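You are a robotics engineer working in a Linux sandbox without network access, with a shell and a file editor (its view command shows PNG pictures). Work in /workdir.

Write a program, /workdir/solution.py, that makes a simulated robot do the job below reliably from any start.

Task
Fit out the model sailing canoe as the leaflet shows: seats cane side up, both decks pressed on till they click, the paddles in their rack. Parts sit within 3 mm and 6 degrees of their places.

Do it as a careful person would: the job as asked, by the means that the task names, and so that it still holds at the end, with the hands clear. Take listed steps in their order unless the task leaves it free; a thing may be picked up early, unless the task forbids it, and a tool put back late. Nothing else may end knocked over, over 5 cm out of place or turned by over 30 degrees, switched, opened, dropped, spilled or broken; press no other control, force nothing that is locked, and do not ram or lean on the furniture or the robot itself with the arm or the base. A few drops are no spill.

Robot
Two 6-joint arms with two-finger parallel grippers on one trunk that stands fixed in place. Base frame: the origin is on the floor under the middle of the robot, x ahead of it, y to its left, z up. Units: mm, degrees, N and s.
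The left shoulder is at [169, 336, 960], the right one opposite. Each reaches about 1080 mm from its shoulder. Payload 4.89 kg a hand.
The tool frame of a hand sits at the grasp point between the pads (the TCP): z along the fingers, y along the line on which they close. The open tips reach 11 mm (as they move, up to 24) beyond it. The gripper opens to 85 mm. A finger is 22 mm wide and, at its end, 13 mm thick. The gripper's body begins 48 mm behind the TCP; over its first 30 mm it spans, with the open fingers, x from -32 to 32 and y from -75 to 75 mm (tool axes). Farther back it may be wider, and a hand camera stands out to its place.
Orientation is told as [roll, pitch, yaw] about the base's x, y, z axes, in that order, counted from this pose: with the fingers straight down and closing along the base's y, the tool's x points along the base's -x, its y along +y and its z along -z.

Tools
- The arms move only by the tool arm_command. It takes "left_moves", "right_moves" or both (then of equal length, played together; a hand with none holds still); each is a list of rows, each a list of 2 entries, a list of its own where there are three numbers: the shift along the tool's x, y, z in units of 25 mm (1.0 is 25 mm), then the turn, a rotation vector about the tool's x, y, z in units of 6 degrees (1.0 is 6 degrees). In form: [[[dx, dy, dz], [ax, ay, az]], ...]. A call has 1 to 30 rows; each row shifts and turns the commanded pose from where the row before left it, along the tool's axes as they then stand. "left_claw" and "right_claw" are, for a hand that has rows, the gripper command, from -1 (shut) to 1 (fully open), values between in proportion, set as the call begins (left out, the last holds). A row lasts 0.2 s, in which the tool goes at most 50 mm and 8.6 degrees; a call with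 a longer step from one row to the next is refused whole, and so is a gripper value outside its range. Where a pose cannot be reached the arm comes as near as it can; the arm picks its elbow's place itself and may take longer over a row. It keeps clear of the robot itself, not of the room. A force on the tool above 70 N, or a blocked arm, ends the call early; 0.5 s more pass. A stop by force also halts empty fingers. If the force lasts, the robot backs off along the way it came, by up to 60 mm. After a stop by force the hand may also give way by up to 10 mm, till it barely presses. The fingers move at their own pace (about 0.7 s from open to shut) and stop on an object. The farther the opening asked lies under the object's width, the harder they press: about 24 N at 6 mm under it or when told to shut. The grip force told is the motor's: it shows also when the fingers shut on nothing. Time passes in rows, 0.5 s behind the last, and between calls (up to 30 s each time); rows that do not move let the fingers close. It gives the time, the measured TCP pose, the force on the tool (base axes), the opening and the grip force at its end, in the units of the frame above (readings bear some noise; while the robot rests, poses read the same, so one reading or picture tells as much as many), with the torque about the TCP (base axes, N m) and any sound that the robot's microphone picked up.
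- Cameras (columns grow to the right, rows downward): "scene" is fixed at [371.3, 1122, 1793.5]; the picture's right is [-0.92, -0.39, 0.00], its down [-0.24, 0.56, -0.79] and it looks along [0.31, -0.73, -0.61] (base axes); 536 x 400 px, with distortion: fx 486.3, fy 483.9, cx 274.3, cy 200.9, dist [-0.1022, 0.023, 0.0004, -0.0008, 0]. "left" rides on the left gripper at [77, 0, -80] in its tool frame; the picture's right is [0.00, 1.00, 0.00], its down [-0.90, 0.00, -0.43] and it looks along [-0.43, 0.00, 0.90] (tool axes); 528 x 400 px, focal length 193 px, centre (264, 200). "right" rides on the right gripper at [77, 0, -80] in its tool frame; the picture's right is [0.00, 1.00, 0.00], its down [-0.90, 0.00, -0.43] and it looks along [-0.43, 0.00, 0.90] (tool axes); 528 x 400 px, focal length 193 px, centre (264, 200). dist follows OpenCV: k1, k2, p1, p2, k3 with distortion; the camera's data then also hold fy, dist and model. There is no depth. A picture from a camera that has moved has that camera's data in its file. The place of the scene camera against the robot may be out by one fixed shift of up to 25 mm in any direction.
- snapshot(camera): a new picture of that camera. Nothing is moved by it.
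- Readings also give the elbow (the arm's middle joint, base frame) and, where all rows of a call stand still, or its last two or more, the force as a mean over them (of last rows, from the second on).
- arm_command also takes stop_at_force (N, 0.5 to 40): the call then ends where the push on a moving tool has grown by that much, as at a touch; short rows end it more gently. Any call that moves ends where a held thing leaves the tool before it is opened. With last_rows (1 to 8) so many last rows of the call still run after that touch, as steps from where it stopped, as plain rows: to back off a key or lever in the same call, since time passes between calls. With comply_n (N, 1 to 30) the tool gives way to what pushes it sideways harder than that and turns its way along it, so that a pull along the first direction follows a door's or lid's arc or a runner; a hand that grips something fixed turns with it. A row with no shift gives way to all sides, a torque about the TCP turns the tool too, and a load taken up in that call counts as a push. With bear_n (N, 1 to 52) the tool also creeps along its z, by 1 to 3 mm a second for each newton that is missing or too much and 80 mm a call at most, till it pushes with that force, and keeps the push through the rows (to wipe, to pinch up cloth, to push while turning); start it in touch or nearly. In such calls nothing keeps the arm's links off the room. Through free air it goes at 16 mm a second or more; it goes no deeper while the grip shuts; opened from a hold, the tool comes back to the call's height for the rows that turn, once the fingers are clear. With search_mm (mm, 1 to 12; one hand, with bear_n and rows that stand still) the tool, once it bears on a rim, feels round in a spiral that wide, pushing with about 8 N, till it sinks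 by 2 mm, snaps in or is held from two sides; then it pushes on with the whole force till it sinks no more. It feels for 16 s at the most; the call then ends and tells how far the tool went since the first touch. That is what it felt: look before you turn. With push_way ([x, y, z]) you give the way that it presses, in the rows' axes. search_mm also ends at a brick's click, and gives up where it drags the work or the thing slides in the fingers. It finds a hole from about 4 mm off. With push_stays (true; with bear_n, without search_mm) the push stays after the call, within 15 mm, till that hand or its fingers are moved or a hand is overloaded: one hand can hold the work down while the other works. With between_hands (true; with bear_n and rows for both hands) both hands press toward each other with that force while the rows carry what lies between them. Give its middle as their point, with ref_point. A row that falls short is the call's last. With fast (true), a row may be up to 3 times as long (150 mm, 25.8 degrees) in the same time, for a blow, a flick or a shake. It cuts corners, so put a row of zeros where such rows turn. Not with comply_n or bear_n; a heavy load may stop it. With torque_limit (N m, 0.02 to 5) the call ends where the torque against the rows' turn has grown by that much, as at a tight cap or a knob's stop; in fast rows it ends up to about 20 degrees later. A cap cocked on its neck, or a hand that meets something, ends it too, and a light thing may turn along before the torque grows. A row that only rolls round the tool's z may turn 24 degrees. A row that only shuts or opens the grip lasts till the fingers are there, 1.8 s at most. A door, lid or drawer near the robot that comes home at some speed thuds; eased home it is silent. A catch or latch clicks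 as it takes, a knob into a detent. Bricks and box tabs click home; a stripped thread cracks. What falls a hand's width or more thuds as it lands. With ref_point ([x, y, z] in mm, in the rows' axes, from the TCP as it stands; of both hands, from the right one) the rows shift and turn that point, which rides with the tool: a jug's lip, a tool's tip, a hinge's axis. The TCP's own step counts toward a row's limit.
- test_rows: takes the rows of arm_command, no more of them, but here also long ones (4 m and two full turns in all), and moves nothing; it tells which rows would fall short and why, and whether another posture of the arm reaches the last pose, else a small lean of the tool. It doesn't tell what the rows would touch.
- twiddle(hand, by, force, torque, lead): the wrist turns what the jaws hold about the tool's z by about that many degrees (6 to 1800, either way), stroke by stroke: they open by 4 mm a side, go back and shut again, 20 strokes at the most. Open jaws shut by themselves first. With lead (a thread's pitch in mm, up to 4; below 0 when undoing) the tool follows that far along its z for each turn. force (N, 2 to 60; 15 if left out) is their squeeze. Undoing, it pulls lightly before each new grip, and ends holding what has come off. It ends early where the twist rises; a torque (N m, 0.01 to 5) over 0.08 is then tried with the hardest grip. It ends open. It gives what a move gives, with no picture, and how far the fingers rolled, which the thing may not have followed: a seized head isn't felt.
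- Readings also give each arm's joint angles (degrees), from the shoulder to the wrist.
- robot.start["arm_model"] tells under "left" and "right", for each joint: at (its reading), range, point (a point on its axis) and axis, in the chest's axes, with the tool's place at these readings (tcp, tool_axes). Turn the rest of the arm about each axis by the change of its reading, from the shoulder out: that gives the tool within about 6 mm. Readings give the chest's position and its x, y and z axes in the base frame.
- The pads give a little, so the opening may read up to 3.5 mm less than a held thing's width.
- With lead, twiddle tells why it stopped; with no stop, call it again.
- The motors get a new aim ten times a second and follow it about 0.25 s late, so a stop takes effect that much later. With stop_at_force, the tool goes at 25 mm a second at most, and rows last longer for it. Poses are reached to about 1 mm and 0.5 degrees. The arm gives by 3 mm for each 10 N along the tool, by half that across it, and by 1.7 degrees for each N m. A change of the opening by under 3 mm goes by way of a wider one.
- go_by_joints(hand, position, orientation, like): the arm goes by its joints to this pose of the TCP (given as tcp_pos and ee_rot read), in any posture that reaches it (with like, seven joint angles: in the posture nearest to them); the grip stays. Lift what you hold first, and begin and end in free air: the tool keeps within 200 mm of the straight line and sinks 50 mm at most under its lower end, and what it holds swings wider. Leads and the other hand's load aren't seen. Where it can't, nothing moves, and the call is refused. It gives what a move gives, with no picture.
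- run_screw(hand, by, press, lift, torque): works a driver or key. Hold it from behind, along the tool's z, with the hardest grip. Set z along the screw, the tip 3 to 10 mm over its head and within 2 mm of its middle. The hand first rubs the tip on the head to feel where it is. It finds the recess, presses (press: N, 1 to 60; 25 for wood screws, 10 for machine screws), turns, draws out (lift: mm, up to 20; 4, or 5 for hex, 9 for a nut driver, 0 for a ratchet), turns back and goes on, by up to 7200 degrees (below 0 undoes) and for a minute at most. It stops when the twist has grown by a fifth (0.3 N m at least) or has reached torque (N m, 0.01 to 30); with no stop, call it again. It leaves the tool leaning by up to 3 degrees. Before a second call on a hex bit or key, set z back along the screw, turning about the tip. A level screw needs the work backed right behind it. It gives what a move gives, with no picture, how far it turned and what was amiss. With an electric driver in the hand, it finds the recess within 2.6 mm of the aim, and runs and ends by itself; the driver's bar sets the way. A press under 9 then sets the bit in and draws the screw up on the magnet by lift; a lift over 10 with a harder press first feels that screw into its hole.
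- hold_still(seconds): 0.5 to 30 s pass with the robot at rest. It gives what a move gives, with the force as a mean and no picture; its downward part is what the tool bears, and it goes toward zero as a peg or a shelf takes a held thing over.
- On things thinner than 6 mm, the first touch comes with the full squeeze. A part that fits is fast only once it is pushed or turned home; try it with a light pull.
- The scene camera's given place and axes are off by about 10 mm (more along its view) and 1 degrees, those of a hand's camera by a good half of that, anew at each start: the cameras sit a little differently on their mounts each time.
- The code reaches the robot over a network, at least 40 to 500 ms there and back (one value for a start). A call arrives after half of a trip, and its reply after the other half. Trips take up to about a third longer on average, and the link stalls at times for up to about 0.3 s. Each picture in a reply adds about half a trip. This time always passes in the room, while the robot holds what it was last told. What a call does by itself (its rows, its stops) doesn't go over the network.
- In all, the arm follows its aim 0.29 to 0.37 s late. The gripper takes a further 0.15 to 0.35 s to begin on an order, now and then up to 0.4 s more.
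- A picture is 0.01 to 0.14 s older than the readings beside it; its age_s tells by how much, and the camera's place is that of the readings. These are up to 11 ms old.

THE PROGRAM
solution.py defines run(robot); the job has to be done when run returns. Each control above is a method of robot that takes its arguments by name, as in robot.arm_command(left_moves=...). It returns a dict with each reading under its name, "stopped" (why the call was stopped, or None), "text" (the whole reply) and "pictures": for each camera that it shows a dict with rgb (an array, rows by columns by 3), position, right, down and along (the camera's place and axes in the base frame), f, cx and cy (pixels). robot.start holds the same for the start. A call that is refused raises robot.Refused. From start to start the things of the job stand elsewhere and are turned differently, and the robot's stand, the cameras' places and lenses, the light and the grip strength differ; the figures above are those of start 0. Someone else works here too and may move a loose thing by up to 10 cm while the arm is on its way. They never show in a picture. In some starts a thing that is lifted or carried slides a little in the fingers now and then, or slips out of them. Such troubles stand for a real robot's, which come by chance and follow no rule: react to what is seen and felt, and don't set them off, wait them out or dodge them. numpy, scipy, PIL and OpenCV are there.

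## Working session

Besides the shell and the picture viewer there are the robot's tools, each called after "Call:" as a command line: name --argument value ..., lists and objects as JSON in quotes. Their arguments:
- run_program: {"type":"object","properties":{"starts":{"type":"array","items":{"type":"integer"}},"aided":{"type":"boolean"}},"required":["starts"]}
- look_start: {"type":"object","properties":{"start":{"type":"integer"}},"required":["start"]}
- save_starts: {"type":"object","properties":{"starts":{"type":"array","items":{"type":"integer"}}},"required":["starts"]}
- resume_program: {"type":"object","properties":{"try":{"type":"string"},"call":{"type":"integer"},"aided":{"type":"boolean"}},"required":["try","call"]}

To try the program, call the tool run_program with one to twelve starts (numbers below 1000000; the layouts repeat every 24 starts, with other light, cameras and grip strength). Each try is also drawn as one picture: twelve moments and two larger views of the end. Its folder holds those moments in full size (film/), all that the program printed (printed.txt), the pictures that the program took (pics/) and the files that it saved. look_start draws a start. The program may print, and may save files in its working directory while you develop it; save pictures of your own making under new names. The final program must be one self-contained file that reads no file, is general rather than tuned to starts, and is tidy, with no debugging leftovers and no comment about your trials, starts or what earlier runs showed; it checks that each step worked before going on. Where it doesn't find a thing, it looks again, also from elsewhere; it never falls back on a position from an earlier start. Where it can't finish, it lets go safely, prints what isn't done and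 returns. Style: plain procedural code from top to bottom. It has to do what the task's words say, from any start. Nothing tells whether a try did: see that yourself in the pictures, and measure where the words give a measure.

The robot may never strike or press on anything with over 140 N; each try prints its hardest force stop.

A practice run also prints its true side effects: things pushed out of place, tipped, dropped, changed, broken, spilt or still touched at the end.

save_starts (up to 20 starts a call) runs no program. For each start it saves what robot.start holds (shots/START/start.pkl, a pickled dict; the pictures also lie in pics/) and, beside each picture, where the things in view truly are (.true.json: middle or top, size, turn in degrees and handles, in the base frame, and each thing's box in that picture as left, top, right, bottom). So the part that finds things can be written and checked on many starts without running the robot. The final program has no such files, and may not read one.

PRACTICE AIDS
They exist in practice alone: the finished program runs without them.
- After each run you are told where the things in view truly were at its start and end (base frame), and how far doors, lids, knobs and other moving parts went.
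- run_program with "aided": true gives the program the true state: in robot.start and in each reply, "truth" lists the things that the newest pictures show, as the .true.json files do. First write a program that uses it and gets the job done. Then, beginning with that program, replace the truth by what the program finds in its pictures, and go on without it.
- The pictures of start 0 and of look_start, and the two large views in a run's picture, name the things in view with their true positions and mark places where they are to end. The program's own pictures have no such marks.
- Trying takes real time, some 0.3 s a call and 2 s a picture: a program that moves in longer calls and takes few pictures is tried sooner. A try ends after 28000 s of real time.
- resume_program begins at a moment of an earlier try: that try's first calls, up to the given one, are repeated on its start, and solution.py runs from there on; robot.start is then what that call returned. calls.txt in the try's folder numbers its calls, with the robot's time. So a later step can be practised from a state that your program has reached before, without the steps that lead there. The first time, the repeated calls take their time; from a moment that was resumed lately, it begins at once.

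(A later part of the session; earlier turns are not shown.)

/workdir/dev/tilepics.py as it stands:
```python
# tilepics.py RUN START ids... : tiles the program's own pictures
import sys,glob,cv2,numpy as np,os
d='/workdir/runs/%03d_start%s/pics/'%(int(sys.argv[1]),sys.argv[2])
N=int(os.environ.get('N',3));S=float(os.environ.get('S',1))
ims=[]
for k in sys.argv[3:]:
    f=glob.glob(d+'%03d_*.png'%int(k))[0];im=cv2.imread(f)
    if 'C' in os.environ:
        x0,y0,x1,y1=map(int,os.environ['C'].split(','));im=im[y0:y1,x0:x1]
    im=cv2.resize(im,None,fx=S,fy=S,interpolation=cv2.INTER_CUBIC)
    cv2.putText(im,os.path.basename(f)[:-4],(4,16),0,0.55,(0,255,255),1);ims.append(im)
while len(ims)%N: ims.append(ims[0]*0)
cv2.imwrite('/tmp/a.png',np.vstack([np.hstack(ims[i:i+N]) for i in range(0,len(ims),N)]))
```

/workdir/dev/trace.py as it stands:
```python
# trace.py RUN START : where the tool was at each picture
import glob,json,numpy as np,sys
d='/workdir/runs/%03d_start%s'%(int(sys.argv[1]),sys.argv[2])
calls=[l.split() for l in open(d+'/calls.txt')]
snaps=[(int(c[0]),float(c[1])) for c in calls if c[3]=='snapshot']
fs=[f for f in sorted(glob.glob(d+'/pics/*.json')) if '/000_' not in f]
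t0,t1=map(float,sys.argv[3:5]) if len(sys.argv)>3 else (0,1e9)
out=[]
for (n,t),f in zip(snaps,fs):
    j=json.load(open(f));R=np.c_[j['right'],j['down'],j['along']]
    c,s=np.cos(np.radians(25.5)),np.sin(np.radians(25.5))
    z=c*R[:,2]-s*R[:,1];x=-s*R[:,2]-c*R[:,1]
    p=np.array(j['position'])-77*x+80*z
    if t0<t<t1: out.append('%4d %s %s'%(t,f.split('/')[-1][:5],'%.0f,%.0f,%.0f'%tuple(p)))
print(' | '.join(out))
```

View /tmp/e0.png

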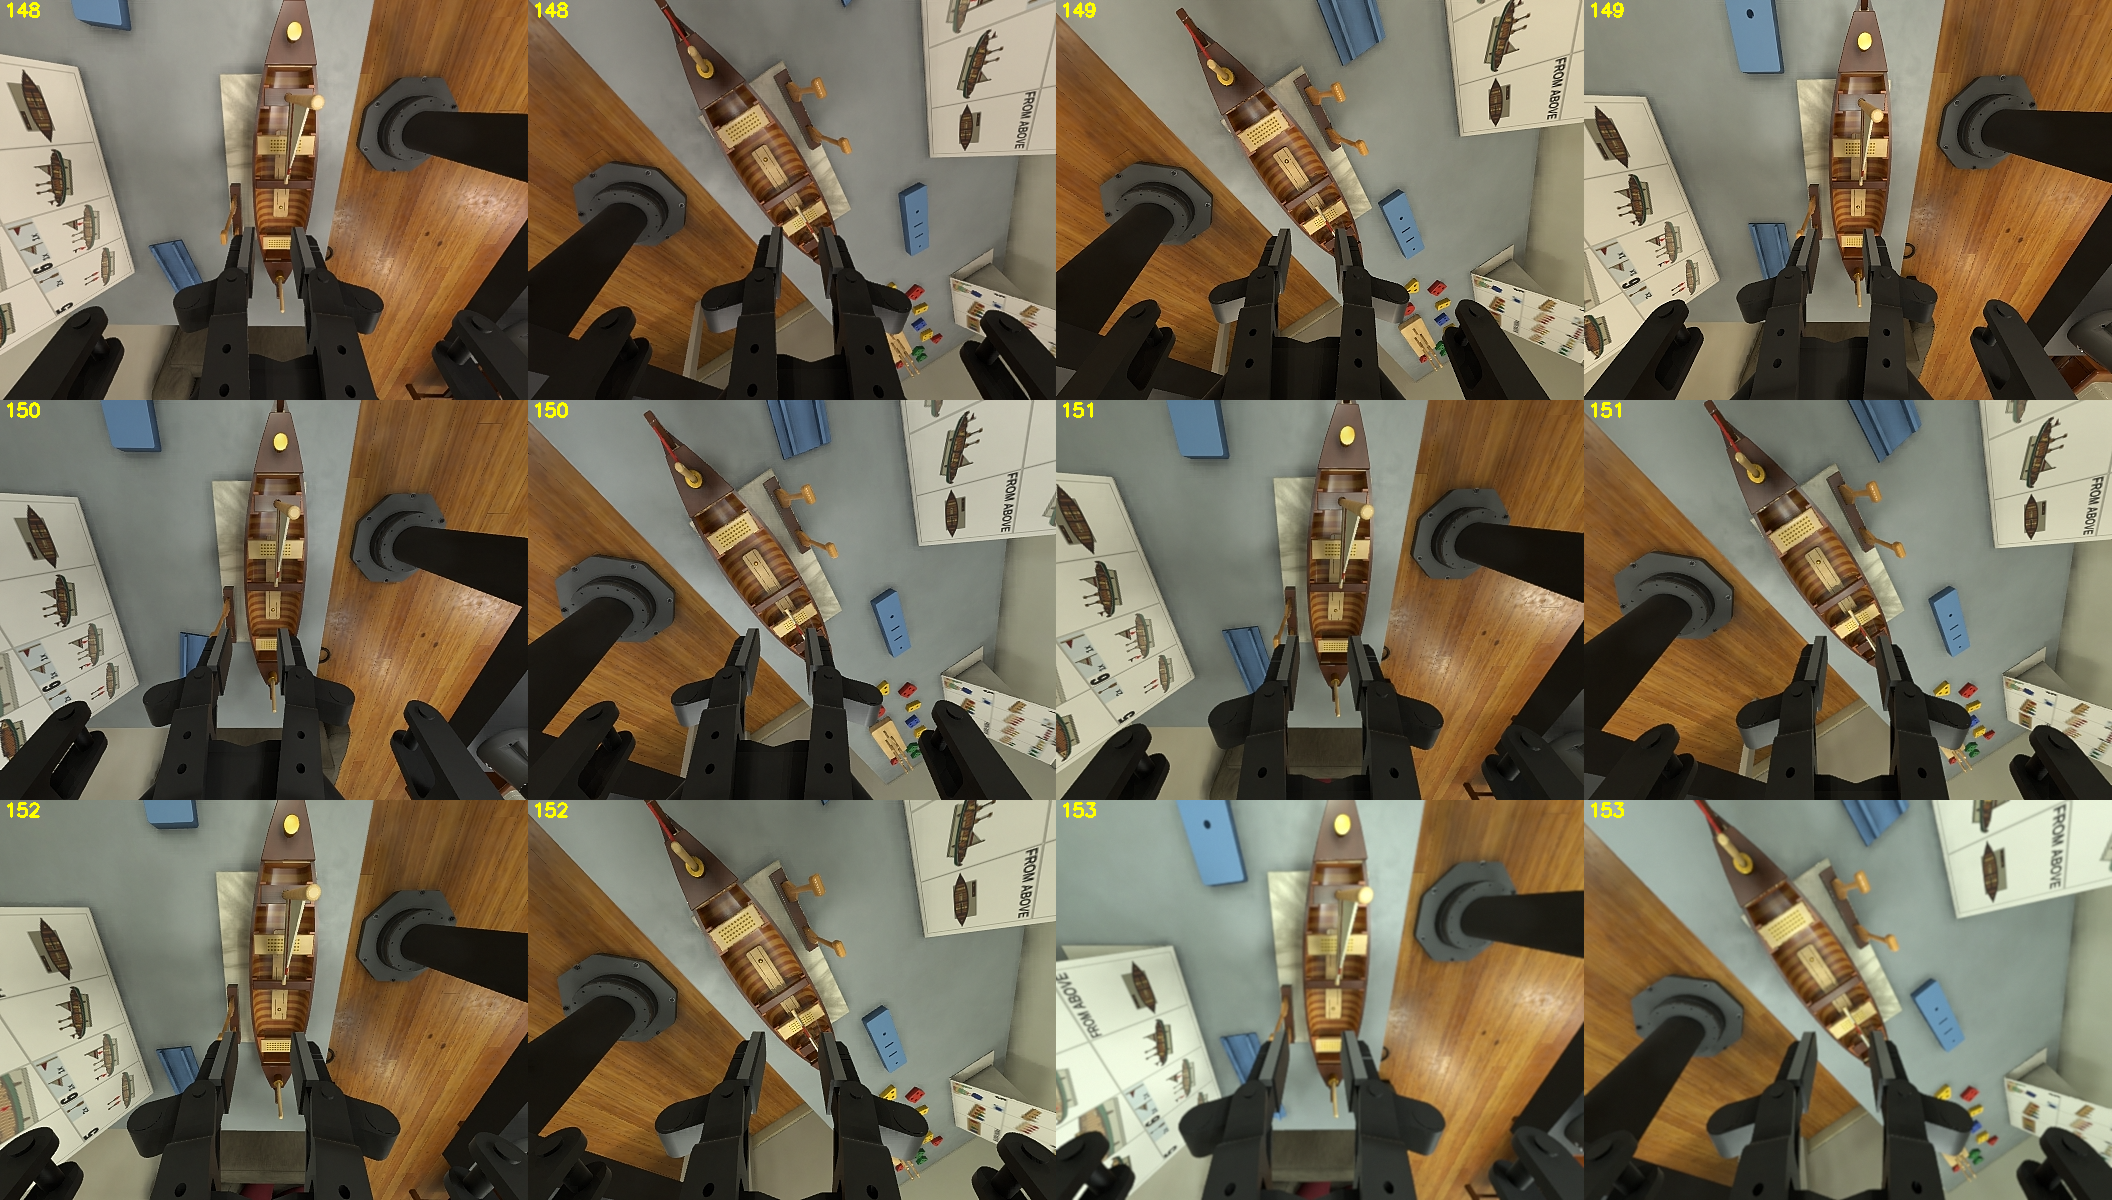

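View /tmp/e1.png

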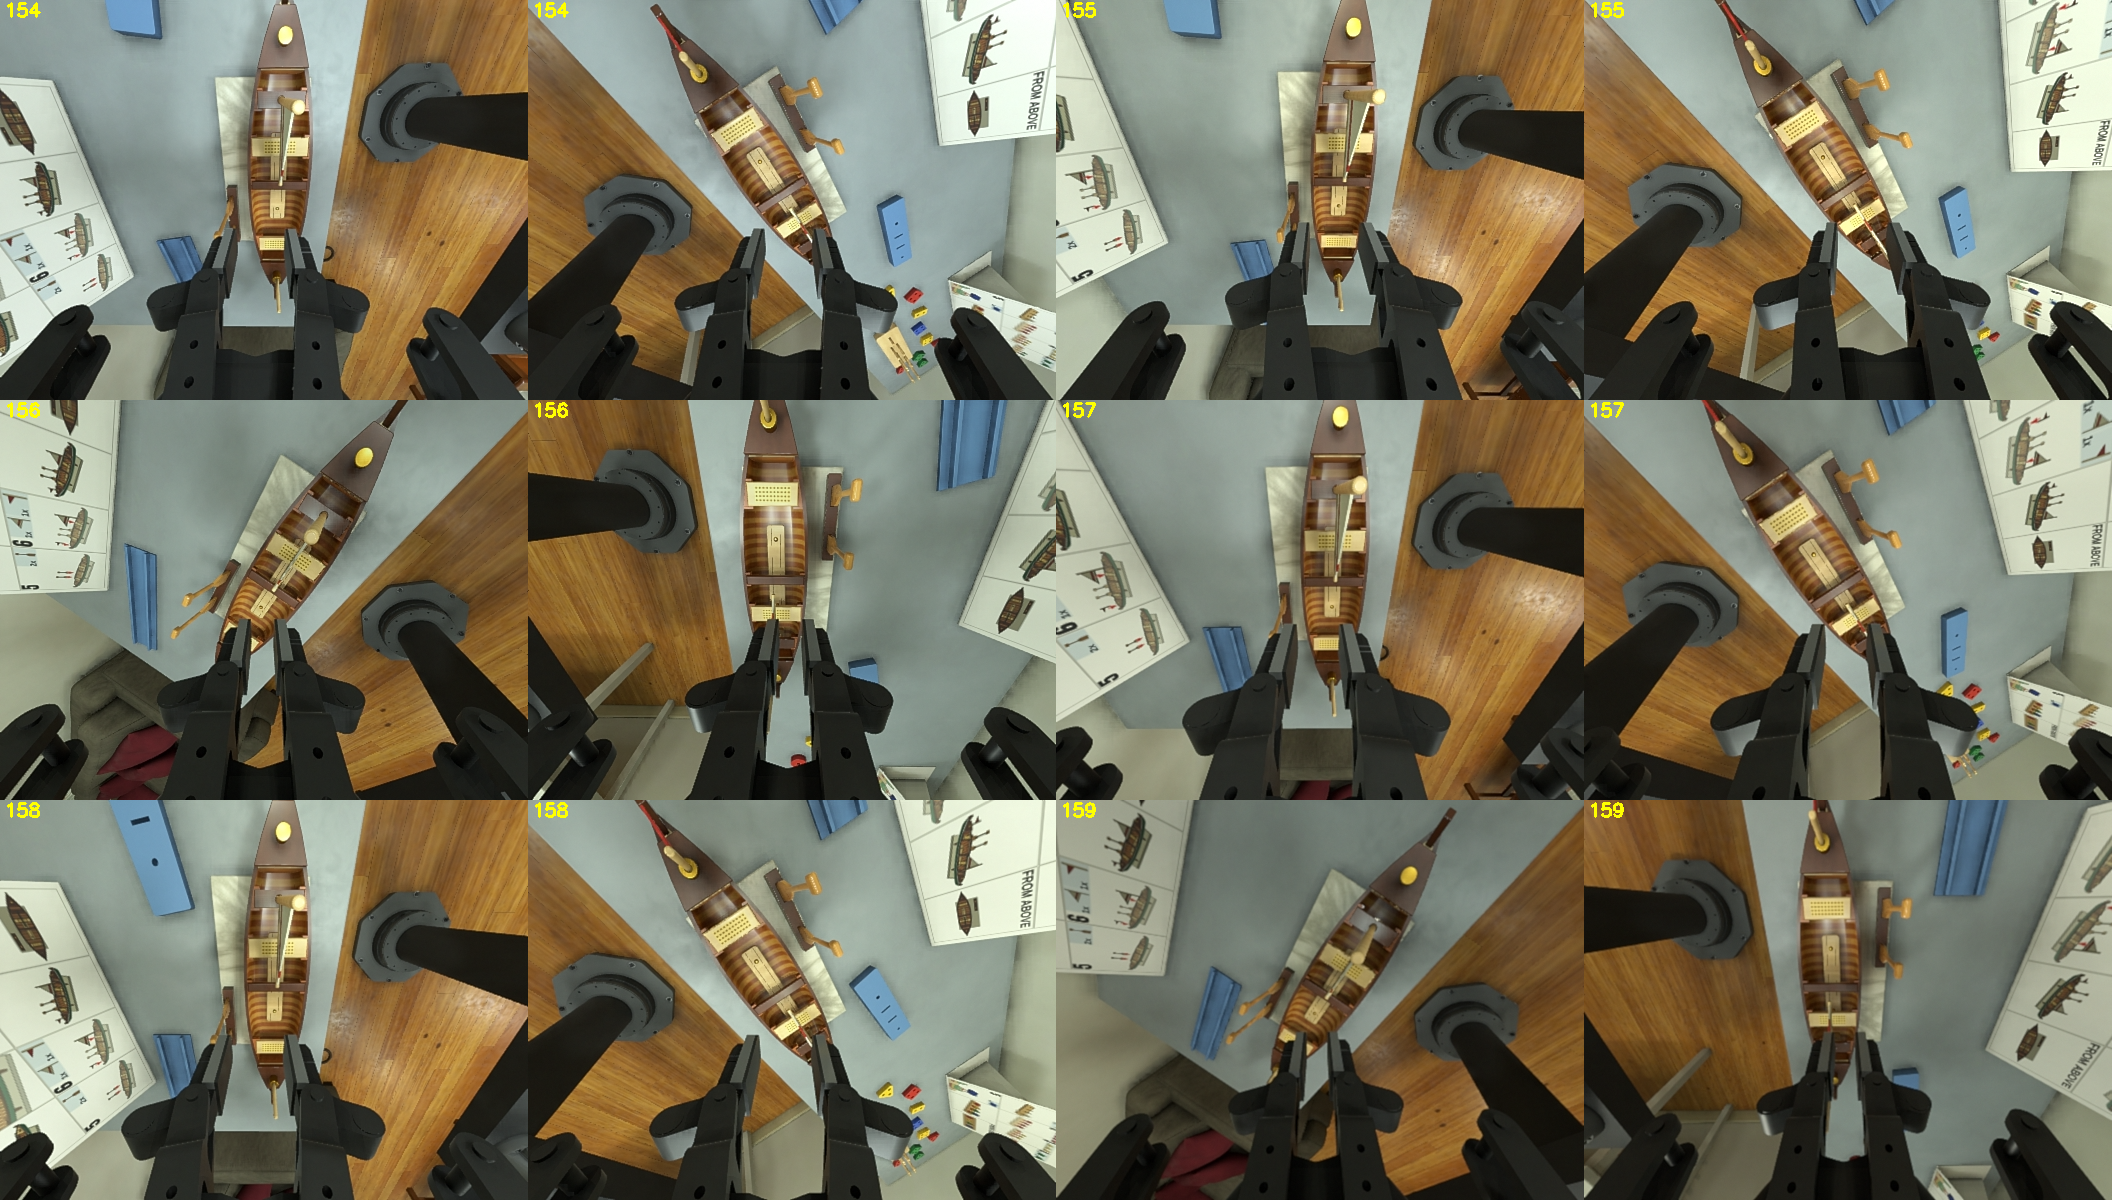

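```bash
cd /workdir; for s in 148 152 154 157 158 159; do echo "== $s"; python3 dev/trace.py 37 $s; done
```

```text
== 148
   5 002_l 730,420,1030 |    7 005_l 879,420,1030 |   10 007_l 882,141,1030 |   13 010_l 732,140,1031 |   22 014_r 730,-421,1030 |   24 017_r 879,-420,1031 |   28 019_r 880,-139,1031 |   30 022_r 731,-142,1031 |   40 025_r 691,-103,890 |   45 027_r 692,-84,905 |   49 030_r 692,-113,907 |   53 032_r 691,-94,890 |   65 036_l 692,137,890 |   69 039_l 692,117,905 |   74 041_l 693,147,905 |   78 044_l 691,126,892 |  111 047_l 879,35,837 |  119 050_l 872,72,827 |  131 054_r 875,34,835 |  146 058_l 912,39,801 |  154 063_l 912,39,770 |  157 065_l 912,37,801 |  162 068_l 699,12,843 |  165 070_l 698,12,824 |  172 075_l 698,12,809 |  179 080_l 675,10,879 |  186 082_l 706,23,881 |  191 085_l 842,407,809 |  195 087_l 817,386,814 |  201 090_l 816,361,810 |  209 092_l 829,385,797 |  216 097_l 830,384,765 |  219 099_l 830,384,798 |  225 101_l 697,121,863 |  228 104_l 699,122,844 |  234 108_l 698,122,834 |  242 113_l 708,130,881 |  247 115_l 698,149,877 |  250 118_l 921,301,832 |  258 120_l 918,254,832 |  262 122_l 902,261,830 |  267 125_l 929,273,811 |  274 129_l 929,275,779 |  277 131_l 931,275,811 |  282 134_l 698,11,858 |  285 136_l 697,12,841 |  292 140_l 698,11,832 |  299 145_l 705,23,887 |  304 147_l 697,35,886 |  308 149_l 937,245,830 |  314 152_l 905,201,824 |  318 154_l 921,206,830 |  326 156_l 940,217,813 |  333 161_l 940,218,781 |  336 163_l 940,217,813 |  341 165_l 696,-47,863 |  344 167_l 695,-48,844 |  356 176_l 696,-48,834 |  363 180_l 707,-37,886 |  367 182_l 698,-22,884 |  373 185_l 768,386,813 |  378 187_l 753,397,849 |  387 190_l 759,374,848 |  397 194_l 759,384,797 |  404 198_l 759,386,766 |  407 200_l 758,385,798 |  414 202_l 697,-106,862 |  417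 205_l 699,-107,844 |  436 218_l 699,-108,835 |  443 223_l 712,-96,878 |  447 225_l 697,-80,875 |  458 228_r 775,-318,828 |  463 230_r 769,-338,824 |  469 233_r 771,-314,809 |  476 237_r 768,-316,774 |  479 239_r 771,-313,807 |  485 241_r 698,-167,874 |  488 243_r 699,-167,856 |  503 252_r 679,-152,897 |  510 254_r 711,-190,898 |  519 257_l 667,319,825 |  523 260_l 666,337,826 |  527 262_l 665,311,809 |  534 266_l 665,311,776 |  537 268_l 665,311,808 |  541 270_l 699,186,876 |  544 272_l 697,188,859 |  568 287_l 691,217,895 |  575 289_l 686,169,898 |  586 293_r 880,-363,879 |  595 296_r 861,-349,930 |  600 298_r 929,-338,919 |  607 302_r 930,-339,888 |  615 306_r 928,-344,921 |  622 309_r 779,121,940 |  625 311_r 779,120,923 |  634 316_r 779,120,903 |  644 320_r 727,102,895 |  657 324_l 720,129,893 |  669 327_r 883,-326,877 |  679 330_r 866,-312,933 |  684 332_r 929,-296,921 |  691 336_r 930,-299,889 |  698 341_r 930,-304,919 |  705 343_r 778,51,941 |  708 345_r 778,52,925 |  717 350_r 779,51,903 |  727 354_r 725,42,896 |  740 358_l 722,70,895 |  744 360_l 735,34,1011 |  750 362_l 641,41,996 |  761 365_r 921,-212,952 |  770 368_r 910,-214,952 |  777 371_r 940,-244,976 |  783 375_r 940,-247,944 |  793 379_r 938,-258,988 |  797 381_r 696,-107,1039 |  800 383_r 697,-108,1020 |  826 399_r 697,-107,977 |  835 404_r 705,-55,991 |  842 406_r 692,-51,993 |  856 409_r 912,-427,854 |  860 411_r 900,-430,849 |  864 414_r 924,-391,867 |  871 418_r 925,-392,832 |  879 422_r 926,-388,866 |  889 425_r 698,186,949 |  892 427_r 698,185,929 |  914 442_r 697,185,924 |  919 445_r 697,184,947 |  922 447_r 698,186,929 |  935 455_r 698,187,909 |  945 460_r 671,213,928 |  959 464_l 673,237,920 |  964 467_l 722,-18,1012 |  974 470_l 685,66,1003
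== 152
   8 004_l 731,420,1030 |   12 007_l 880,419,1030 |   16 009_l 880,140,1030 |   20 012_l 730,140,1031 |   30 016_r 731,-420,1030 |   33 019_r 880,-420,1031 |   38 021_r 881,-138,1031 |   42 024_r 730,-138,1031 |   52 027_r 680,-162,890 |   57 029_r 681,-143,906 |   63 032_r 680,-173,905 |   68 035_r 680,-153,891 |   81 039_l 680,76,891 |   86 042_l 681,57,906 |   92 045_l 681,87,907 |   97 048_l 681,67,891 |  132 051_l 875,11,837 |  140 054_l 869,48,828 |  154 058_r 869,7,834 |  163 061_r 904,9,800 |  172 065_r 905,9,771 |  176 068_r 905,9,803 |  182 071_r 698,-42,844 |  186 073_r 698,-43,823 |  204 084_r 699,-43,810 |  213 088_r 700,-24,881 |  220 091_r 668,-74,870 |  232 095_l 850,291,816 |  238 097_l 831,296,812 |  249 101_l 845,246,813 |  257 103_l 841,281,799 |  266 108_l 841,279,769 |  270 110_l 842,282,802 |  277 113_l 695,72,863 |  281 115_l 695,72,844 |  292 121_l 695,72,837 |  299 124_l 694,72,860 |  303 126_l 695,72,844 |  315 132_l 695,72,837 |  321 135_l 694,72,861 |  325 138_l 695,72,842 |  343 148_l 695,72,837 |  350 151_l 695,73,861 |  354 153_l 694,72,843 |  369 161_l 694,72,837 |  375 164_l 695,72,862 |  379 166_l 695,71,844 |  399 177_l 695,71,836 |  405 181_l 694,72,860 |  409 183_l 696,71,843 |  450 196_l 694,72,834 |  459 200_l 708,81,880 |  465 202_l 698,98,878 |  470 204_l 906,257,831 |  478 207_l 901,212,831 |  483 209_l 886,221,829 |  489 211_l 913,233,811 |  498 215_l 913,233,779 |  502 217_l 914,233,812 |  508 220_l 698,-39,859 |  512 222_l 699,-40,842 |  522 227_l 698,-40,832 |  532 231_l 706,-29,888 |  538 234_l 698,-16,884 |  542 236_l 916,202,829 |  553 239_l 900,164,832 |  558 241_l 884,161,825 |  565 243_l 917,175,814 |  574 248_l 918,175,781 |  578 250_l 919,176,814 |  585 252_l 695,-97,861 |  589 254_l 695,-98,843 |  597 258_l 696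,-98,834 |  606 263_l 708,-85,886 |  612 265_l 698,-74,884 |  618 267_l 786,368,811 |  625 269_l 770,376,850 |  636 273_l 777,354,849 |  647 276_l 777,366,799 |  655 280_l 777,366,766 |  659 282_l 777,366,799 |  666 284_l 696,-159,863 |  670 287_l 699,-157,843 |  685 295_l 698,-158,835 |  695 299_l 712,-147,879 |  700 301_l 698,-131,876 |  712 305_r 711,-345,827 |  719 307_r 698,-366,825 |  723 309_r 710,-343,808 |  732 313_r 710,-343,775 |  736 315_r 710,-343,807 |  742 317_r 700,-217,876 |  745 320_r 699,-216,857 |  767 330_r 692,-245,896 |  776 332_r 685,-197,897 |  787 336_l 696,334,829 |  794 338_l 681,353,825 |  800 340_l 731,420,1032 |  804 342_l 881,420,1031 |  808 344_l 879,140,1031 |  812 346_l 729,140,1030 |  822 349_r 729,-421,1031 |  826 351_r 880,-420,1030 |  830 354_r 879,-139,1031 |  834 356_r 731,-140,1031 |  860 359_l 661,270,825 |  866 361_l 648,276,824 |  878 365_l 629,239,819 |  884 367_l 659,253,807 |  893 371_l 658,252,775 |  897 373_l 658,252,807 |  904 375_l 698,137,876 |  908 377_l 700,137,858 |  933 390_l 704,147,901 |  939 392_l 698,164,898 |  951 395_r 796,-407,880 |  963 398_r 849,-390,950 |  971 400_r 848,-385,920 |  979 405_r 847,-386,888 |  989 409_r 847,-392,920 |  997 411_r 782,70,942 | 1001 413_r 780,70,923 | 1017 420_r 781,70,904 | 1029 425_r 728,54,895 | 1043 428_l 723,83,898 | 1057 431_r 795,-369,881 | 1070 434_r 849,-347,950 | 1081 438_r 848,-345,918 | 1090 442_r 847,-345,886 | 1100 446_r 849,-351,918 | 1107 448_r 781,8,937 | 1110 450_r 781,8,921 | 1129 459_r 780,8,901 | 1143 464_r 726,-6,896 | 1156 467_r 780,8,964 | 1199 478_l 725,22,898 | 1211 481_l 780,8,966 | 1222 484_l 737,-16,1012 | 1228 486_l 649,8,996 | 1234 488_l 800,-204,939 | 1243 490_l 794,-216,940 | 1256 493_r 842,-293,975 | 1265 498_r 848,-294,940 | 1276 502_r 847,-307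,987 | 1282 504_r 699,-158,1032 | 1286 506_r 699,-158,1015 | 1320 522_r 701,-156,973 | 1332 528_r 706,-104,993 | 1339 530_r 693,-101,992 | 1354 533_r 839,-474,851 | 1358 535_r 815,-475,841 | 1364 537_r 851,-442,864 | 1373 541_r 849,-439,833 | 1383 545_r 850,-436,863 | 1394 548_r 700,138,949 | 1398 550_r 700,138,930 | 1413 558_r 698,137,910 | 1426 563_r 671,163,929 | 1441 567_l 676,190,922 | 1447 569_l 723,-68,1013 | 1458 572_l 687,20,1003
== 154
   8 004_l 731,421,1031 |   12 007_l 881,420,1030 |   16 009_l 880,141,1030 |   19 012_l 731,140,1030 |   29 016_r 732,-420,1030 |   32 019_r 880,-419,1030 |   36 021_r 881,-143,1031 |   40 024_r 727,-138,1031 |   49 027_r 685,-59,891 |   55 029_r 684,-40,906 |   60 032_r 686,-70,905 |   65 035_r 686,-49,890 |   77 039_l 687,185,893 |   82 042_l 685,159,903 |   87 044_l 687,190,906 |   92 047_l 686,170,892 |  127 050_l 863,19,835 |  135 053_l 858,57,827 |  151 059_r 859,17,833 |  160 062_r 895,18,795 |  168 066_r 894,20,771 |  172 069_r 893,19,800 |  180 071_r 697,59,842 |  184 074_r 697,59,824 |  197 082_r 697,58,810 |  207 087_r 689,73,880 |  213 089_r 692,42,880 |  224 093_l 686,390,810 |  229 095_l 668,397,807 |  241 099_l 682,347,808 |  246 101_l 680,375,796 |  254 106_l 683,374,765 |  258 108_l 681,376,797 |  265 110_l 702,172,860 |  268 113_l 698,172,845 |  291 127_l 700,172,834 |  300 132_l 707,179,879 |  305 134_l 700,198,879 |  310 136_l 904,333,834 |  317 139_l 910,284,831 |  321 141_l 882,295,828 |  326 143_l 909,309,810 |  334 148_l 910,309,778 |  338 150_l 909,310,811 |  344 152_l 697,60,858 |  348 154_l 696,60,839 |  369 167_l 697,60,831 |  378 172_l 704,69,886 |  383 174_l 698,84,883 |  387 176_l 912,278,830 |  395 179_l 907,230,829 |  399 181_l 883,235,822 |  405 183_l 919,252,812 |  414 187_l 920,252,778 |  418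 190_l 920,252,810 |  424 192_l 700,2,857 |  427 194_l 699,1,840 |  450 208_l 699,2,831 |  459 212_l 705,13,885 |  465 215_l 698,27,883 |  469 217_l 964,225,847 |  477 219_l 930,207,836 |  481 221_l 946,208,844 |  492 225_l 986,208,800 |  501 229_l 986,208,770 |  505 231_l 986,208,799 |  512 233_l 699,-58,868 |  515 235_l 699,-57,847 |  539 249_l 699,-58,839 |  547 254_l 710,-47,879 |  553 256_l 696,-31,874 |  557 258_l 942,-59,849 |  567 261_l 937,-75,851 |  586 266_r 992,-97,809 |  594 270_r 994,-99,777 |  598 272_r 993,-98,809 |  605 274_r 699,-120,878 |  608 276_r 698,-119,858 |  623 283_r 697,-143,897 |  628 285_r 704,-128,900 |  632 287_r 873,114,817 |  638 289_r 856,117,815 |  652 293_l 885,148,808 |  660 297_l 882,147,774 |  664 299_l 882,147,806 |  669 301_l 696,236,873 |  673 303_l 698,236,856 |  688 311_l 692,265,897 |  695 313_l 699,214,897 |  707 316_r 828,-315,880 |  720 319_r 883,-290,950 |  727 322_r 878,-285,922 |  735 326_r 878,-286,889 |  743 330_r 878,-291,921 |  752 332_r 777,166,941 |  755 334_r 779,167,924 |  781 349_r 779,167,904 |  793 353_r 728,151,898 |  806 356_l 721,177,896 |  847 367_l 728,202,894 |  860 371_l 779,172,965 |  874 374_r 833,-273,880 |  886 377_r 887,-249,950 |  890 379_r 887,-247,921 |  898 383_r 887,-246,889 |  908 388_r 885,-253,920 |  915 390_r 778,107,941 |  919 392_r 777,108,923 |  934 399_r 779,107,904 |  946 403_r 745,62,893 |  958 407_r 725,90,899 | 1001 417_l 721,118,897 | 1013 421_l 779,108,965 | 1052 430_l 723,116,894 | 1064 434_l 781,108,965 | 1069 436_l 724,33,1011 | 1080 439_l 682,113,1003 | 1085 441_l 841,-121,941 | 1093 443_l 848,-108,939 | 1106 446_r 891,-196,974 | 1114 450_r 890,-193,942 | 1125 455_r 890,-206,988 | 1130 457_r 695,-58,1036 | 1133 459_r 696,-59,1018 | 1159 473_r 698,-57,1014 | 1165 476_r 696,-59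,1035 | 1169 478_r 696,-59,1018 | 1196 492_r 697,-58,976 | 1208 497_r 705,-6,991 | 1215 499_r 693,-2,993 | 1229 502_r 864,-375,852 | 1234 504_r 851,-377,849 | 1240 506_r 878,-340,867 | 1248 511_r 877,-340,834 | 1257 515_r 880,-336,866 | 1268 518_r 696,235,948 | 1271 520_r 696,235,930 | 1283 526_r 696,236,911 | 1295 531_r 664,251,925 | 1309 535_l 671,282,922 | 1316 538_l 721,32,1011 | 1326 541_l 684,114,1003
== 157
   6 004_l 729,419,1031 |    9 006_l 881,418,1031 |   13 009_l 881,139,1029 |   16 011_l 729,141,1031 |   25 015_r 731,-420,1030 |   28 018_r 882,-419,1032 |   32 020_r 882,-139,1029 |   35 023_r 731,-139,1028 |   45 026_r 675,-112,889 |   49 028_r 675,-90,905 |   54 031_r 677,-120,905 |   59 033_r 676,-101,891 |   72 038_l 677,127,894 |   76 041_l 675,109,905 |   81 043_l 674,139,905 |   86 046_l 675,120,889 |  120 049_l 867,-3,837 |  128 052_l 862,35,826 |  141 056_r 868,-1,835 |  156 060_l 893,-3,801 |  164 065_l 897,1,772 |  168 068_l 896,-1,800 |  174 070_l 697,13,844 |  177 073_l 699,12,825 |  202 089_l 698,12,812 |  212 094_l 684,11,881 |  217 096_l 684,2,880 |  223 098_l 880,412,812 |  229 101_l 886,451,817 |  234 103_l 870,461,813 |  240 106_l 872,450,802 |  248 110_l 878,446,773 |  257 115_l 728,416,1030 |  260 117_l 880,422,1031 |  264 119_l 880,141,1031 |  267 121_l 729,141,1032 |  276 125_r 731,-421,1031 |  279 127_r 880,-420,1031 |  283 130_r 880,-140,1031 |  286 132_r 731,-141,1031 |  312 136_l 880,443,849 |  318 138_l 864,467,842 |  328 142_l 874,416,843 |  344 145_l 903,436,813 |  350 147_l 888,447,851 |  360 150_l 888,428,852 |  372 153_l 905,443,802 |  384 158_l 729,420,1031 |  387 160_l 880,420,1030 |  391 162_l 880,140,1031 |  394 165_l 729,138,1030 |  403 168_r 730,-420,1028 |  407 170_r 881,-419,1030 |  411 172_r 879,-139,1034 |  414 174_r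 730,-142,1031 |  447 178_l 881,442,846 |  453 180_l 862,468,845 |  463 183_l 876,417,845 |  482 186_l 903,436,815 |  488 188_l 888,447,854 |  499 191_l 889,426,855 |  514 194_l 906,443,802 |  522 198_l 904,444,770 |  530 202_l 728,421,1032 |  534 204_l 880,420,1031 |  538 206_l 880,139,1029 |  541 208_l 729,139,1032 |  550 212_r 730,-423,1030 |  553 214_r 880,-417,1030 |  557 216_r 880,-141,1032 |  560 218_r 732,-139,1029 |  587 222_l 903,439,837 |  593 224_l 882,460,828 |  604 227_l 880,414,832 |  620 230_l 902,438,815 |  626 232_l 889,449,852 |  637 235_l 888,428,852 |  648 237_l 897,438,802 |  659 243_l 730,421,1030 |  662 245_l 880,420,1031 |  666 247_l 880,143,1031 |  669 249_l 730,137,1030 |  678 252_r 729,-419,1030 |  682 254_r 879,-422,1032 |  686 256_r 880,-141,1032 |  689 259_r 730,-140,1030 |  713 262_l 903,436,834 |  719 264_l 881,461,829 |  730 268_l 880,413,831 |  745 270_l 903,437,813 |  751 272_l 889,448,852 |  761 275_l 894,427,851 |  772 278_l 906,444,802 |  780 282_l 907,444,768 |  784 284_l 906,445,801 |  791 286_l 712,120,863 |  794 288_l 711,122,848 |  808 296_l 711,122,837 |  817 301_l 708,129,882 |  823 303_l 685,98,878 |  828 305_l 901,212,832 |  838 308_l 909,252,832 |  842 310_l 897,259,824 |  848 312_l 923,232,812 |  855 316_l 923,231,780 |  859 319_l 922,232,812 |  865 321_l 700,7,860 |  868 323_l 698,12,846 |  885 333_l 699,10,836 |  893 337_l 704,20,888 |  898 339_l 698,34,886 |  902 341_l 915,198,830 |  912 345_l 901,161,831 |  917 347_l 886,158,823 |  923 349_l 920,173,812 |  930 353_l 921,172,781 |  934 355_l 920,173,813 |  940 357_l 697,-47,862 |  943 359_l 696,-49,843 |  957 367_l 697,-48,834 |  965 372_l 707,-35,885 |  970 374_l 697,-24,886 |  976 376_l 791,430,817 |  982 378_l 776,437,848 |  993 381_l 776,420,851 |  999 383_l 782,429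,800 | 1006 387_l 782,428,768 | 1010 389_l 781,430,799 | 1017 392_l 701,-108,861 | 1020 394_l 699,-109,847 | 1038 401_l 699,-108,837 | 1046 405_l 712,-97,880 | 1051 407_l 699,-82,875 | 1062 410_r 732,-380,828 | 1068 412_r 714,-395,827 | 1074 415_r 728,-374,809 | 1082 419_r 728,-376,777 | 1085 421_r 728,-376,808 | 1092 423_r 696,-166,877 | 1096 425_r 697,-168,860 | 1110 432_r 681,-151,897 | 1118 434_r 699,-193,897 | 1127 437_l 746,332,827 | 1133 440_l 730,348,824 | 1144 443_l 742,329,808 | 1152 447_l 742,329,775 | 1155 449_l 741,328,806 | 1166 452_l 696,187,876 | 1169 454_l 697,187,858 | 1195 469_l 694,215,897 | 1203 471_l 686,167,897 | 1214 474_r 805,-407,882 | 1226 477_r 859,-388,950 | 1233 479_r 858,-383,921 | 1240 483_r 859,-386,889 | 1249 487_r 858,-392,921 | 1256 489_r 783,120,942 | 1259 492_r 781,119,922 | 1286 507_r 780,120,904 | 1297 511_r 729,105,896 | 1311 514_l 722,131,895 | 1325 517_r 817,-369,880 | 1336 521_r 871,-349,950 | 1340 523_r 873,-348,921 | 1348 527_r 873,-347,889 | 1357 531_r 872,-355,921 | 1363 533_r 778,59,941 | 1366 535_r 779,57,924 | 1381 543_r 779,57,904 | 1392 547_r 742,15,895 | 1404 551_r 780,57,966 | 1408 553_r 748,-4,1013 | 1413 555_r 658,-48,997 | 1420 557_r 862,-253,954 | 1430 560_r 892,-259,959 | 1437 562_r 886,-296,974 | 1444 566_r 886,-298,942 | 1453 570_r 883,-308,986 | 1458 572_r 699,-110,1037 | 1461 574_r 699,-109,1018 | 1492 591_r 701,-108,975 | 1503 596_r 704,-54,992 | 1509 598_r 693,-52,993 | 1523 601_r 833,-473,855 | 1527 603_r 818,-470,848 | 1532 605_r 848,-439,867 | 1540 609_r 849,-438,834 | 1549 613_r 851,-436,867 | 1559 617_r 696,188,950 | 1562 619_r 698,186,931 | 1577 627_r 697,187,912 | 1589 632_r 672,210,928 | 1603 636_l 674,235,923 | 1610 638_l 720,-21,1013 | 1620 641_l 686,67,1004
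== 158
   7 004_l 730,419,1030 |   10 006_l 879,420,1032 |   13 009_l 880,142,1031 |   15 011_l 731,140,1031 |   24 015_r 730,-419,1029 |   26 018_r 879,-420,1030 |   30 020_r 880,-141,1030 |   32 023_r 730,-140,1031 |   42 026_r 683,-163,891 |   46 028_r 682,-142,904 |   50 031_r 682,-173,906 |   55 033_r 682,-153,891 |   66 037_l 683,76,893 |   70 040_l 682,58,903 |   74 042_l 683,87,904 |   79 045_l 682,68,889 |  113 048_l 799,104,838 |  122 052_l 830,122,840 |  127 055_l 798,127,835 |  138 058_l 832,109,801 |  142 060_l 729,419,1029 |  145 062_l 881,421,1030 |  148 065_l 880,140,1030 |  151 067_l 731,139,1031 |  159 071_r 730,-419,1031 |  161 073_r 880,-419,1030 |  165 075_r 879,-140,1030 |  167 077_r 729,-139,1031 |  200 080_r 836,65,841 |  212 084_l 843,65,841 |  221 087_l 836,93,841 |  234 091_l 843,82,801 |  241 095_l 844,82,770 |  244 097_l 843,81,802 |  248 100_l 698,-38,841 |  251 102_l 699,-38,824 |  261 109_l 698,-37,810 |  268 114_l 677,-39,881 |  274 116_l 706,-26,882 |  279 119_l 976,398,815 |  284 121_l 965,407,853 |  294 125_l 934,388,847 |  297 127_l 968,396,801 |  304 131_l 968,395,769 |  307 133_l 970,395,800 |  313 136_l 700,72,865 |  316 138_l 700,71,846 |  331 150_l 700,72,838 |  338 154_l 709,80,882 |  343 156_l 698,97,878 |  346 158_l 905,218,831 |  353 161_l 900,170,832 |  356 163_l 875,177,825 |  361 165_l 912,192,813 |  368 169_l 913,193,780 |  371 171_l 913,191,813 |  375 174_l 699,-41,862 |  378 176_l 699,-40,843 |  388 183_l 698,-40,834 |  396 188_l 706,-29,889 |  400 190_l 698,-17,886 |  403 192_l 907,163,831 |  410 194_l 877,121,826 |  414 196_l 891,121,832 |  421 199_l 911,135,814 |  427 203_l 910,135,782 |  430 205_l 910,134,814 |  435 207_l 695,-98,863 |  438 209_l 695,-98,844 |  447 216_l 696,-98,835 |  454 220_l 707,-85,887 |  458 222_l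 698,-73,885 |  463 224_l 897,354,820 |  470 227_l 900,302,819 |  474 229_l 888,319,822 |  479 231_l 908,329,806 |  485 235_l 909,329,773 |  489 237_l 909,329,805 |  507 244_l 891,-32,814 |  522 248_r 866,-63,809 |  532 252_r 864,-19,811 |  538 254_r 885,-39,798 |  546 258_r 885,-40,767 |  549 260_r 884,-39,799 |  554 262_r 703,-157,863 |  556 264_r 704,-158,845 |  574 278_r 704,-157,836 |  581 282_r 708,-166,882 |  585 284_r 697,-185,877 |  589 287_r 689,-402,824 |  593 289_r 676,-391,824 |  602 292_r 696,-380,807 |  609 296_r 696,-380,775 |  612 298_r 697,-380,808 |  619 300_r 697,-216,876 |  621 303_r 697,-215,858 |  642 316_r 691,-246,897 |  649 318_r 685,-198,898 |  659 322_l 691,307,825 |  663 324_l 677,312,824 |  670 326_l 692,291,808 |  677 330_l 691,291,776 |  680 332_l 692,291,807 |  686 334_l 698,139,876 |  688 336_l 697,137,858 |  704 347_l 680,123,898 |  711 349_l 710,159,898 |  721 352_r 829,-312,880 |  732 356_r 883,-289,951 |  737 358_r 881,-285,922 |  744 362_r 882,-287,890 |  751 366_r 881,-291,921 |  758 368_r 779,70,944 |  761 370_r 779,69,924 |  781 385_r 778,70,905 |  790 389_r 727,56,898 |  804 392_l 721,83,893 |  808 394_l 821,-221,882 |  821 399_r 839,-257,946 |  826 401_r 875,-245,922 |  833 405_r 876,-246,892 |  840 409_r 877,-252,920 |  846 411_r 775,8,944 |  849 413_r 776,9,926 |  859 420_r 776,8,906 |  869 424_r 741,-33,896 |  880 427_r 778,9,965 |  920 438_l 725,21,899 |  930 441_l 780,9,967 |  934 443_l 708,-66,1015 |  942 445_l 686,20,1001 |  947 447_l 801,-121,944 |  954 449_l 810,-110,941 |  966 453_r 867,-192,973 |  972 457_r 866,-193,942 |  981 461_r 869,-205,987 |  985 463_r 696,-157,1036 |  987 465_r 697,-158,1018 | 1006 476_r 698,-158,975 | 1015 482_r 704,-104,994 | 1022 484_r 692,-101,992 | 1035 487_r 883,-372,855 | 1039 489_r 869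,-375,850 | 1044 491_r 894,-337,865 | 1050 495_r 895,-336,833 | 1057 499_r 893,-331,865 | 1066 502_r 697,137,948 | 1069 505_r 697,136,930 | 1080 512_r 697,137,910 | 1090 517_r 669,162,927 | 1103 521_l 675,191,921 | 1108 523_l 720,-69,1013 | 1117 526_l 687,20,1003
== 159
   8 004_l 730,420,1031 |   11 006_l 881,422,1032 |   15 009_l 882,139,1028 |   18 011_l 728,141,1034 |   26 015_r 732,-422,1029 |   29 018_r 877,-418,1032 |   33 020_r 882,-140,1029 |   36 023_r 729,-141,1032 |   46 026_r 686,-212,890 |   50 028_r 685,-192,906 |   55 031_r 686,-221,905 |   59 033_r 686,-202,890 |   72 038_l 685,27,890 |   76 040_l 687,11,905 |   81 043_l 688,37,905 |   86 045_l 686,16,891 |  120 048_l 850,-84,821 |  135 054_r 892,-101,840 |  141 056_r 892,-93,843 |  149 059_r 903,-103,804 |  157 063_r 903,-103,771 |  160 066_r 904,-102,802 |  166 069_r 700,-91,843 |  169 071_r 700,-93,826 |  179 077_r 698,-92,812 |  185 080_r 698,-93,842 |  188 083_r 698,-91,823 |  194 087_r 698,-91,842 |  197 089_r 698,-92,825 |  220 104_r 698,-93,812 |  228 109_r 698,-74,881 |  235 111_r 661,-128,870 |  245 115_l 895,229,825 |  250 117_l 879,233,827 |  260 121_l 892,182,824 |  267 123_l 894,199,816 |  274 128_l 891,202,784 |  278 130_l 895,198,816 |  283 132_l 689,21,865 |  286 134_l 689,22,847 |  303 146_l 689,22,838 |  311 151_l 711,31,881 |  316 153_l 700,50,878 |  319 155_l 900,162,832 |  329 159_l 884,123,831 |  333 161_l 869,124,825 |  339 163_l 905,136,812 |  346 168_l 902,135,781 |  349 170_l 903,136,815 |  354 172_l 695,-91,861 |  357 174_l 696,-90,844 |  362 177_l 695,-90,835 |  370 182_l 707,-75,887 |  375 184_l 697,-69,887 |  378 186_l 902,106,827 |  385 189_l 871,68,826 |  389 191_l 884,66,832 |  397 193_l 904,78,815 |  404 197_l 902,78,782 |  407 200_l 904,78,814 |  413 202_l 694,-146,863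 |  416 204_l 695,-147,846 |  429 212_l 696,-148,835 |  436 217_l 709,-134,886 |  441 219_l 698,-123,884 |  448 221_l 829,81,813 |  454 224_l 825,100,850 |  464 227_l 818,78,851 |  469 229_l 823,90,801 |  476 233_l 823,90,768 |  480 236_l 823,89,801 |  486 238_l 695,-207,866 |  490 240_l 696,-207,847 |  507 247_l 695,-208,837 |  514 251_l 713,-194,880 |  519 253_l 698,-181,877 |  533 256_r 1017,-366,819 |  543 260_r 1028,-321,822 |  598 269_r 995,-337,821 |  607 272_r 1020,-380,823 |  610 275_r 1006,-382,823 |  672 285_r 996,-340,820 |  682 289_r 1020,-381,825 |  685 291_r 1007,-385,821 |  746 301_r 992,-338,817 |  756 304_r 1005,-384,819 |  761 307_r 1028,-359,828 |  822 318_r 991,-370,821 |  831 321_r 1003,-415,824 |  833 323_r 1004,-416,824 |  843 325_r 1035,-349,814 |  850 330_r 1040,-351,781 |  854 332_r 1036,-349,812 |  871 338_r 873,-118,823 |  879 340_r 849,-77,821 |  890 343_r 858,-102,824 |  901 347_r 877,-92,808 |  908 351_r 878,-92,775 |  912 353_r 876,-92,809 |  921 356_r 698,-266,875 |  924 358_r 697,-266,858 |  940 366_r 690,-293,896 |  946 369_r 698,-244,898 |  957 372_l 1024,227,822 |  965 374_l 1019,268,820 |  972 376_l 1040,244,811 |  979 380_l 1040,244,779 |  982 382_l 1040,243,811 |  989 384_l 698,82,880 |  992 386_l 699,81,862 | 1007 395_l 698,114,899 | 1012 397_l 705,99,902 | 1024 400_r 820,-487,879 | 1031 402_r 806,-477,930 | 1035 404_r 877,-476,920 | 1041 408_r 876,-478,888 | 1049 412_r 878,-483,919 | 1059 416_r 780,20,942 | 1062 418_r 781,21,923 | 1085 432_r 780,20,903 | 1095 436_r 726,7,896 | 1107 439_r 781,21,966 | 1113 441_r 817,-456,884 | 1124 445_r 874,-441,951 | 1126 447_r 872,-438,922 | 1133 451_r 872,-438,891 | 1142 455_r 874,-444,921 | 1150 457_r 778,-42,943 | 1153 459_r 779,-42,925 | 1173 471_r 777,-42,906 | 1186 476_r 723,-54,896 | 1198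 479_r 780,-42,964 | 1227 488_r 732,-78,894 | 1234 490_r 715,-75,946 | 1268 500_r 731,-77,895 | 1275 502_r 715,-76,944 | 1280 504_r 682,-141,1003 | 1288 506_r 708,-63,1011 | 1293 508_r 832,-354,957 | 1300 510_r 860,-337,959 | 1306 512_r 867,-385,973 | 1313 516_r 868,-385,941 | 1322 521_r 868,-399,986 | 1327 523_r 699,-207,1034 | 1330 525_r 697,-208,1017 | 1347 533_r 698,-208,974 | 1357 538_r 704,-154,995 | 1363 540_r 691,-152,996 | 1377 543_r 873,-567,851 | 1380 545_r 849,-566,843 | 1386 548_r 883,-533,865 | 1393 552_r 884,-532,833 | 1401 556_r 883,-527,864 | 1412 559_r 700,88,948 | 1415 561_r 700,88,931 | 1419 564_r 699,87,953 | 1422 566_r 696,87,936 | 1439 576_r 697,87,916 | 1449 581_r 674,116,930 | 1452 583_r 655,101,922 | 1458 585_r 682,-140,1001 | 1468 589_r 722,-62,1014
```

```bash
cd /workdir; N=4 python3 dev/tilepics.py 37 157 98 101 106 110 117 136 145 153 194 198 237 282; awk '$2>244 && $2<260 || $2>368 && $2<388 || $2>510 && $2<532 || $2>645 && $2<662' runs/037_start157/calls.txt; grep -n "^def " solution.py
```

```text
85 245.9 s arm_command
86 248.1 s arm_command
87 248.5 s snapshot
88 252.1 s arm_command
89 254.1 s arm_command
90 257.2 s arm_command
91 257.6 s snapshot
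122 372.2 s arm_command
123 372.5 s snapshot
124 375.0 s arm_command
125 378.1 s arm_command
126 380.8 s arm_command
127 384.2 s arm_command
128 384.5 s snapshot
129 387.4 s arm_command
130 387.7 s snapshot
159 514.2 s arm_command
160 514.5 s snapshot
161 516.9 s arm_command
162 519.7 s arm_command
163 522.1 s arm_command
164 522.4 s snapshot
165 525.1 s arm_command
166 527.8 s arm_command
167 530.6 s arm_command
168 530.9 s snapshot
199 647.9 s arm_command
200 648.2 s snapshot
201 650.6 s arm_command
202 653.4 s arm_command
203 656.0 s arm_command
204 659.2 s arm_command
205 659.5 s snapshot
19:def shift(x=0.0, y=0.0, z=0.0):
25:def spin(vector):
31:def turn(axis, degrees):
35:def inverse(pose):
39:def moved(pose, points):
43:def rotation_vector(matrix):
47:def nudged(pose, step):
54:def difference(pose, other):
59:def apart(pose, other):
65:def heading(pose):
69:def unit(vectors):
73:def frame_of(origin, y, z):
79:def levelled(pose, point):
89:def box(xs, ys, zs):
93:def prism(outline, zs):
97:def circle(x, y, radius, sides=16):
102:def rectangle(x0, x1, y0, y1):
106:def spaced(start, end, step):
111:def thinned(points, cell):
115:def line(points, z, paint, closed=True, rim=False):
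124:def model(solids, lines=(), rough=(), step=3.0, bevel=0.0, sunk=-np.inf):
171:def pick_samples(shape, count=110):
180:def halo_of(edges):
185:def depth_in(shape, points):
191:def bottom_of(shape, poses):
196:def hidden_by(shape, pose, eye, points):
221:def beam(y):
226:def hull_model():
263:def plank_model(length, width, thickness, paint, bevel, holes=(), radius=0.0):
270:def deck_model(knob):
277:def paddle_model():
284:def mast_model():
291:def pennant_model():
297:def rest_model():
302:def block_model():
306:def leaflet_model():
316:def gripper_boxes(gap):
331:def finger_tip(gap):
336:def build_shapes():
408:def colour_features(rgb):
416:def paint_maps(rgb, backdrop=None):
428:def camera_of(world, view):
432:def project(world, view, points):
439:def sample(image, pixels):
446:def clear_of_hand(view, mount):
459:def in_sight(world, view, points, ignore=()):
470:def visible_edges(world, view, name, pose):
489:def match_edges(world, view, pose, edges, outline, reach):
516:def fit_edges(world, name, pose, views, spread, frame=None, reaches=(6, 4, 3, 2, 2), calibrate=False):
555:def silhouettes(world, view, names):
567:def colour_evidence(world, name, view, behind):
584:def colour_scores(world, name, poses, views, evidence):
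616:def scattered(world, poses, spread, frame=None):
627:def best_distinct(poses, scores, count, distance, angle):
637:def main_paint(shape):
643:def seeds_in_space(world, name, views, evidence, count=20000):
657:def seeds_on_paint(world, name, stances, views, evidence, count=4000):
685:def refined(world, name, pose, views, evidence, spread, frame=None):
692:def merit(found):
696:def search(world, name, seeds, views, evidence, spread, frame=None, keep=(16, 4)):
721:def tool_of(world, hand):
727:def gap_of(world, hand):
731:def command(world, hand, rows, gap=None, **options):
751:def follow(world, hand, poses, gap=None, **options):
764:def glide(world, hand, pose, pace=5.0, gap=None, **options):
772:def settle(world, hand, pose, point):
781:def downward(world, hand):
786:def bear_down(world, hand, force, floor):
795:def weight_on(world, hand):
800:def posture(world, hand, poses):
818:def strain(world, hand, poses):
826:def obstacles_of(points):
832:def obstacles(world, ignore=(), cloud="coarse cloud"):
838:def hand_boxes(gap):
844:def lowest(poses, gap, load=None):
851:def arm_room(world, hand, poses, scene):
857:def within(points, low, high):
862:def hand_room(pose, gap, scene, load=None, room=35.0):
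878:def open_room(world, hand, poses, gap, scene, load=None):
883:def poses_of(states):
893:def state_of(world, hand, pose):
901:def detours(world, start, end):
919:def route(world, hand, target, gap):
942:def paced(poses, rooms, corners):
955:def load_of(world, hand):
960:def parking(hand):
964:def go(world, hand, target, gap=None):
973:def travel(world, hand, target, gap=None):
992:def look(world, hand):
1005:def overview(world, yaw=0):
1012:def cheapest(options, further_cost):
1024:def viewpoint(world, name, views):
1054:def close_views(world, name, count=2):
1063:def spread_of(world, name):
1069:def stances_of(world, name):
1076:def convincing(found, least=0.95):
1080:def beyond_doubt(name, found):
1085:def evidence_for(world, name, views):
1095:def over_hull(world, name):
1100:def look_alikes(world, name):
1109:def find_near(world, name, pose, views):
1131:def find(world, name, views):
1146:def find_tall_parts(world, views):
1157:def socket_darkness(world, name, views):
1168:def tell_decks_apart(world, views):
1178:def cane_shown(world, name, pose, views):
1189:def right_side_up(world, name, pose, views):
1198:def loose_things(world):
1202:def find_things(world, views):
1229:def find_fallen(world, name, views):
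1239:def calibrate(world, hull, views):
1263:def move_hull(world, hull):
1269:def find_hull(world, views):
1284:def survey(world):
1296:def goals_of(world, name):
1300:def nearest_goal(world, name):
1304:def leaning(name, pose, angles):
1310:def in_place(world, name, pose):
1317:def find_seated(world, name, views):
1331:def locate(world, name):
1366:def box_handles(up, middle, size, closings):
1378:def edge_handles(up, corners):
1386:def stick_handles(up, along, width, cost):
1393:def handles(world, name, up, askew):
1412:def grips_of(world, name, start, askew):
1430:def crowding(pose, width, opening, scene):
1441:def rising(poses, rise):
1450:def choose_grip(world, name, start, goals, depth, askew=False):
1499:def plan_fitting(world, name, start):
1507:def free_spots(world, name):
1520:def tipped(world, name, spot, tilt):
1527:def plan_shifting(world, name):
1545:def ways_to_drag(world, name, scene):
1562:def touches_on(world, name, way):
1577:def plan_dragging(world, name):
1598:def lying_on(world, name):
1619:def still_held(world):
1630:def pads_of(world, view):
1636:def rolling(world):
1642:def contours(view):
1650:def note_marks(world, view):
1667:def flag_roll(world, view, pose):
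1675:def follow_marks(world, view):
1700:def measure_grip(world, spread):
1721:def let_go(world):
1732:def lower(world, target):
1740:def set_down(world, goal):
1751:def put_aside(world):
1760:def seems_moved(world, name, view):
1771:def take(world, name, plan, views):
1800:def lift(world, grip):
1816:def aim(world, place):
1829:def feel_length(world, goal):
1839:def press_home(world, goal):
1863:def hover(world, place, offset):
1879:def insert(world, goal):
1910:def drag(world, name):
1923:def move_part(world, name, views):
1940:def lean_of(world, name, pose):
1945:def stand_upright(world, name):
1963:def fit_part(world, name):
1984:def fit_and_check(world, names, most_lean):
2002:def withdraw(world):
2012:def run(robot):
```

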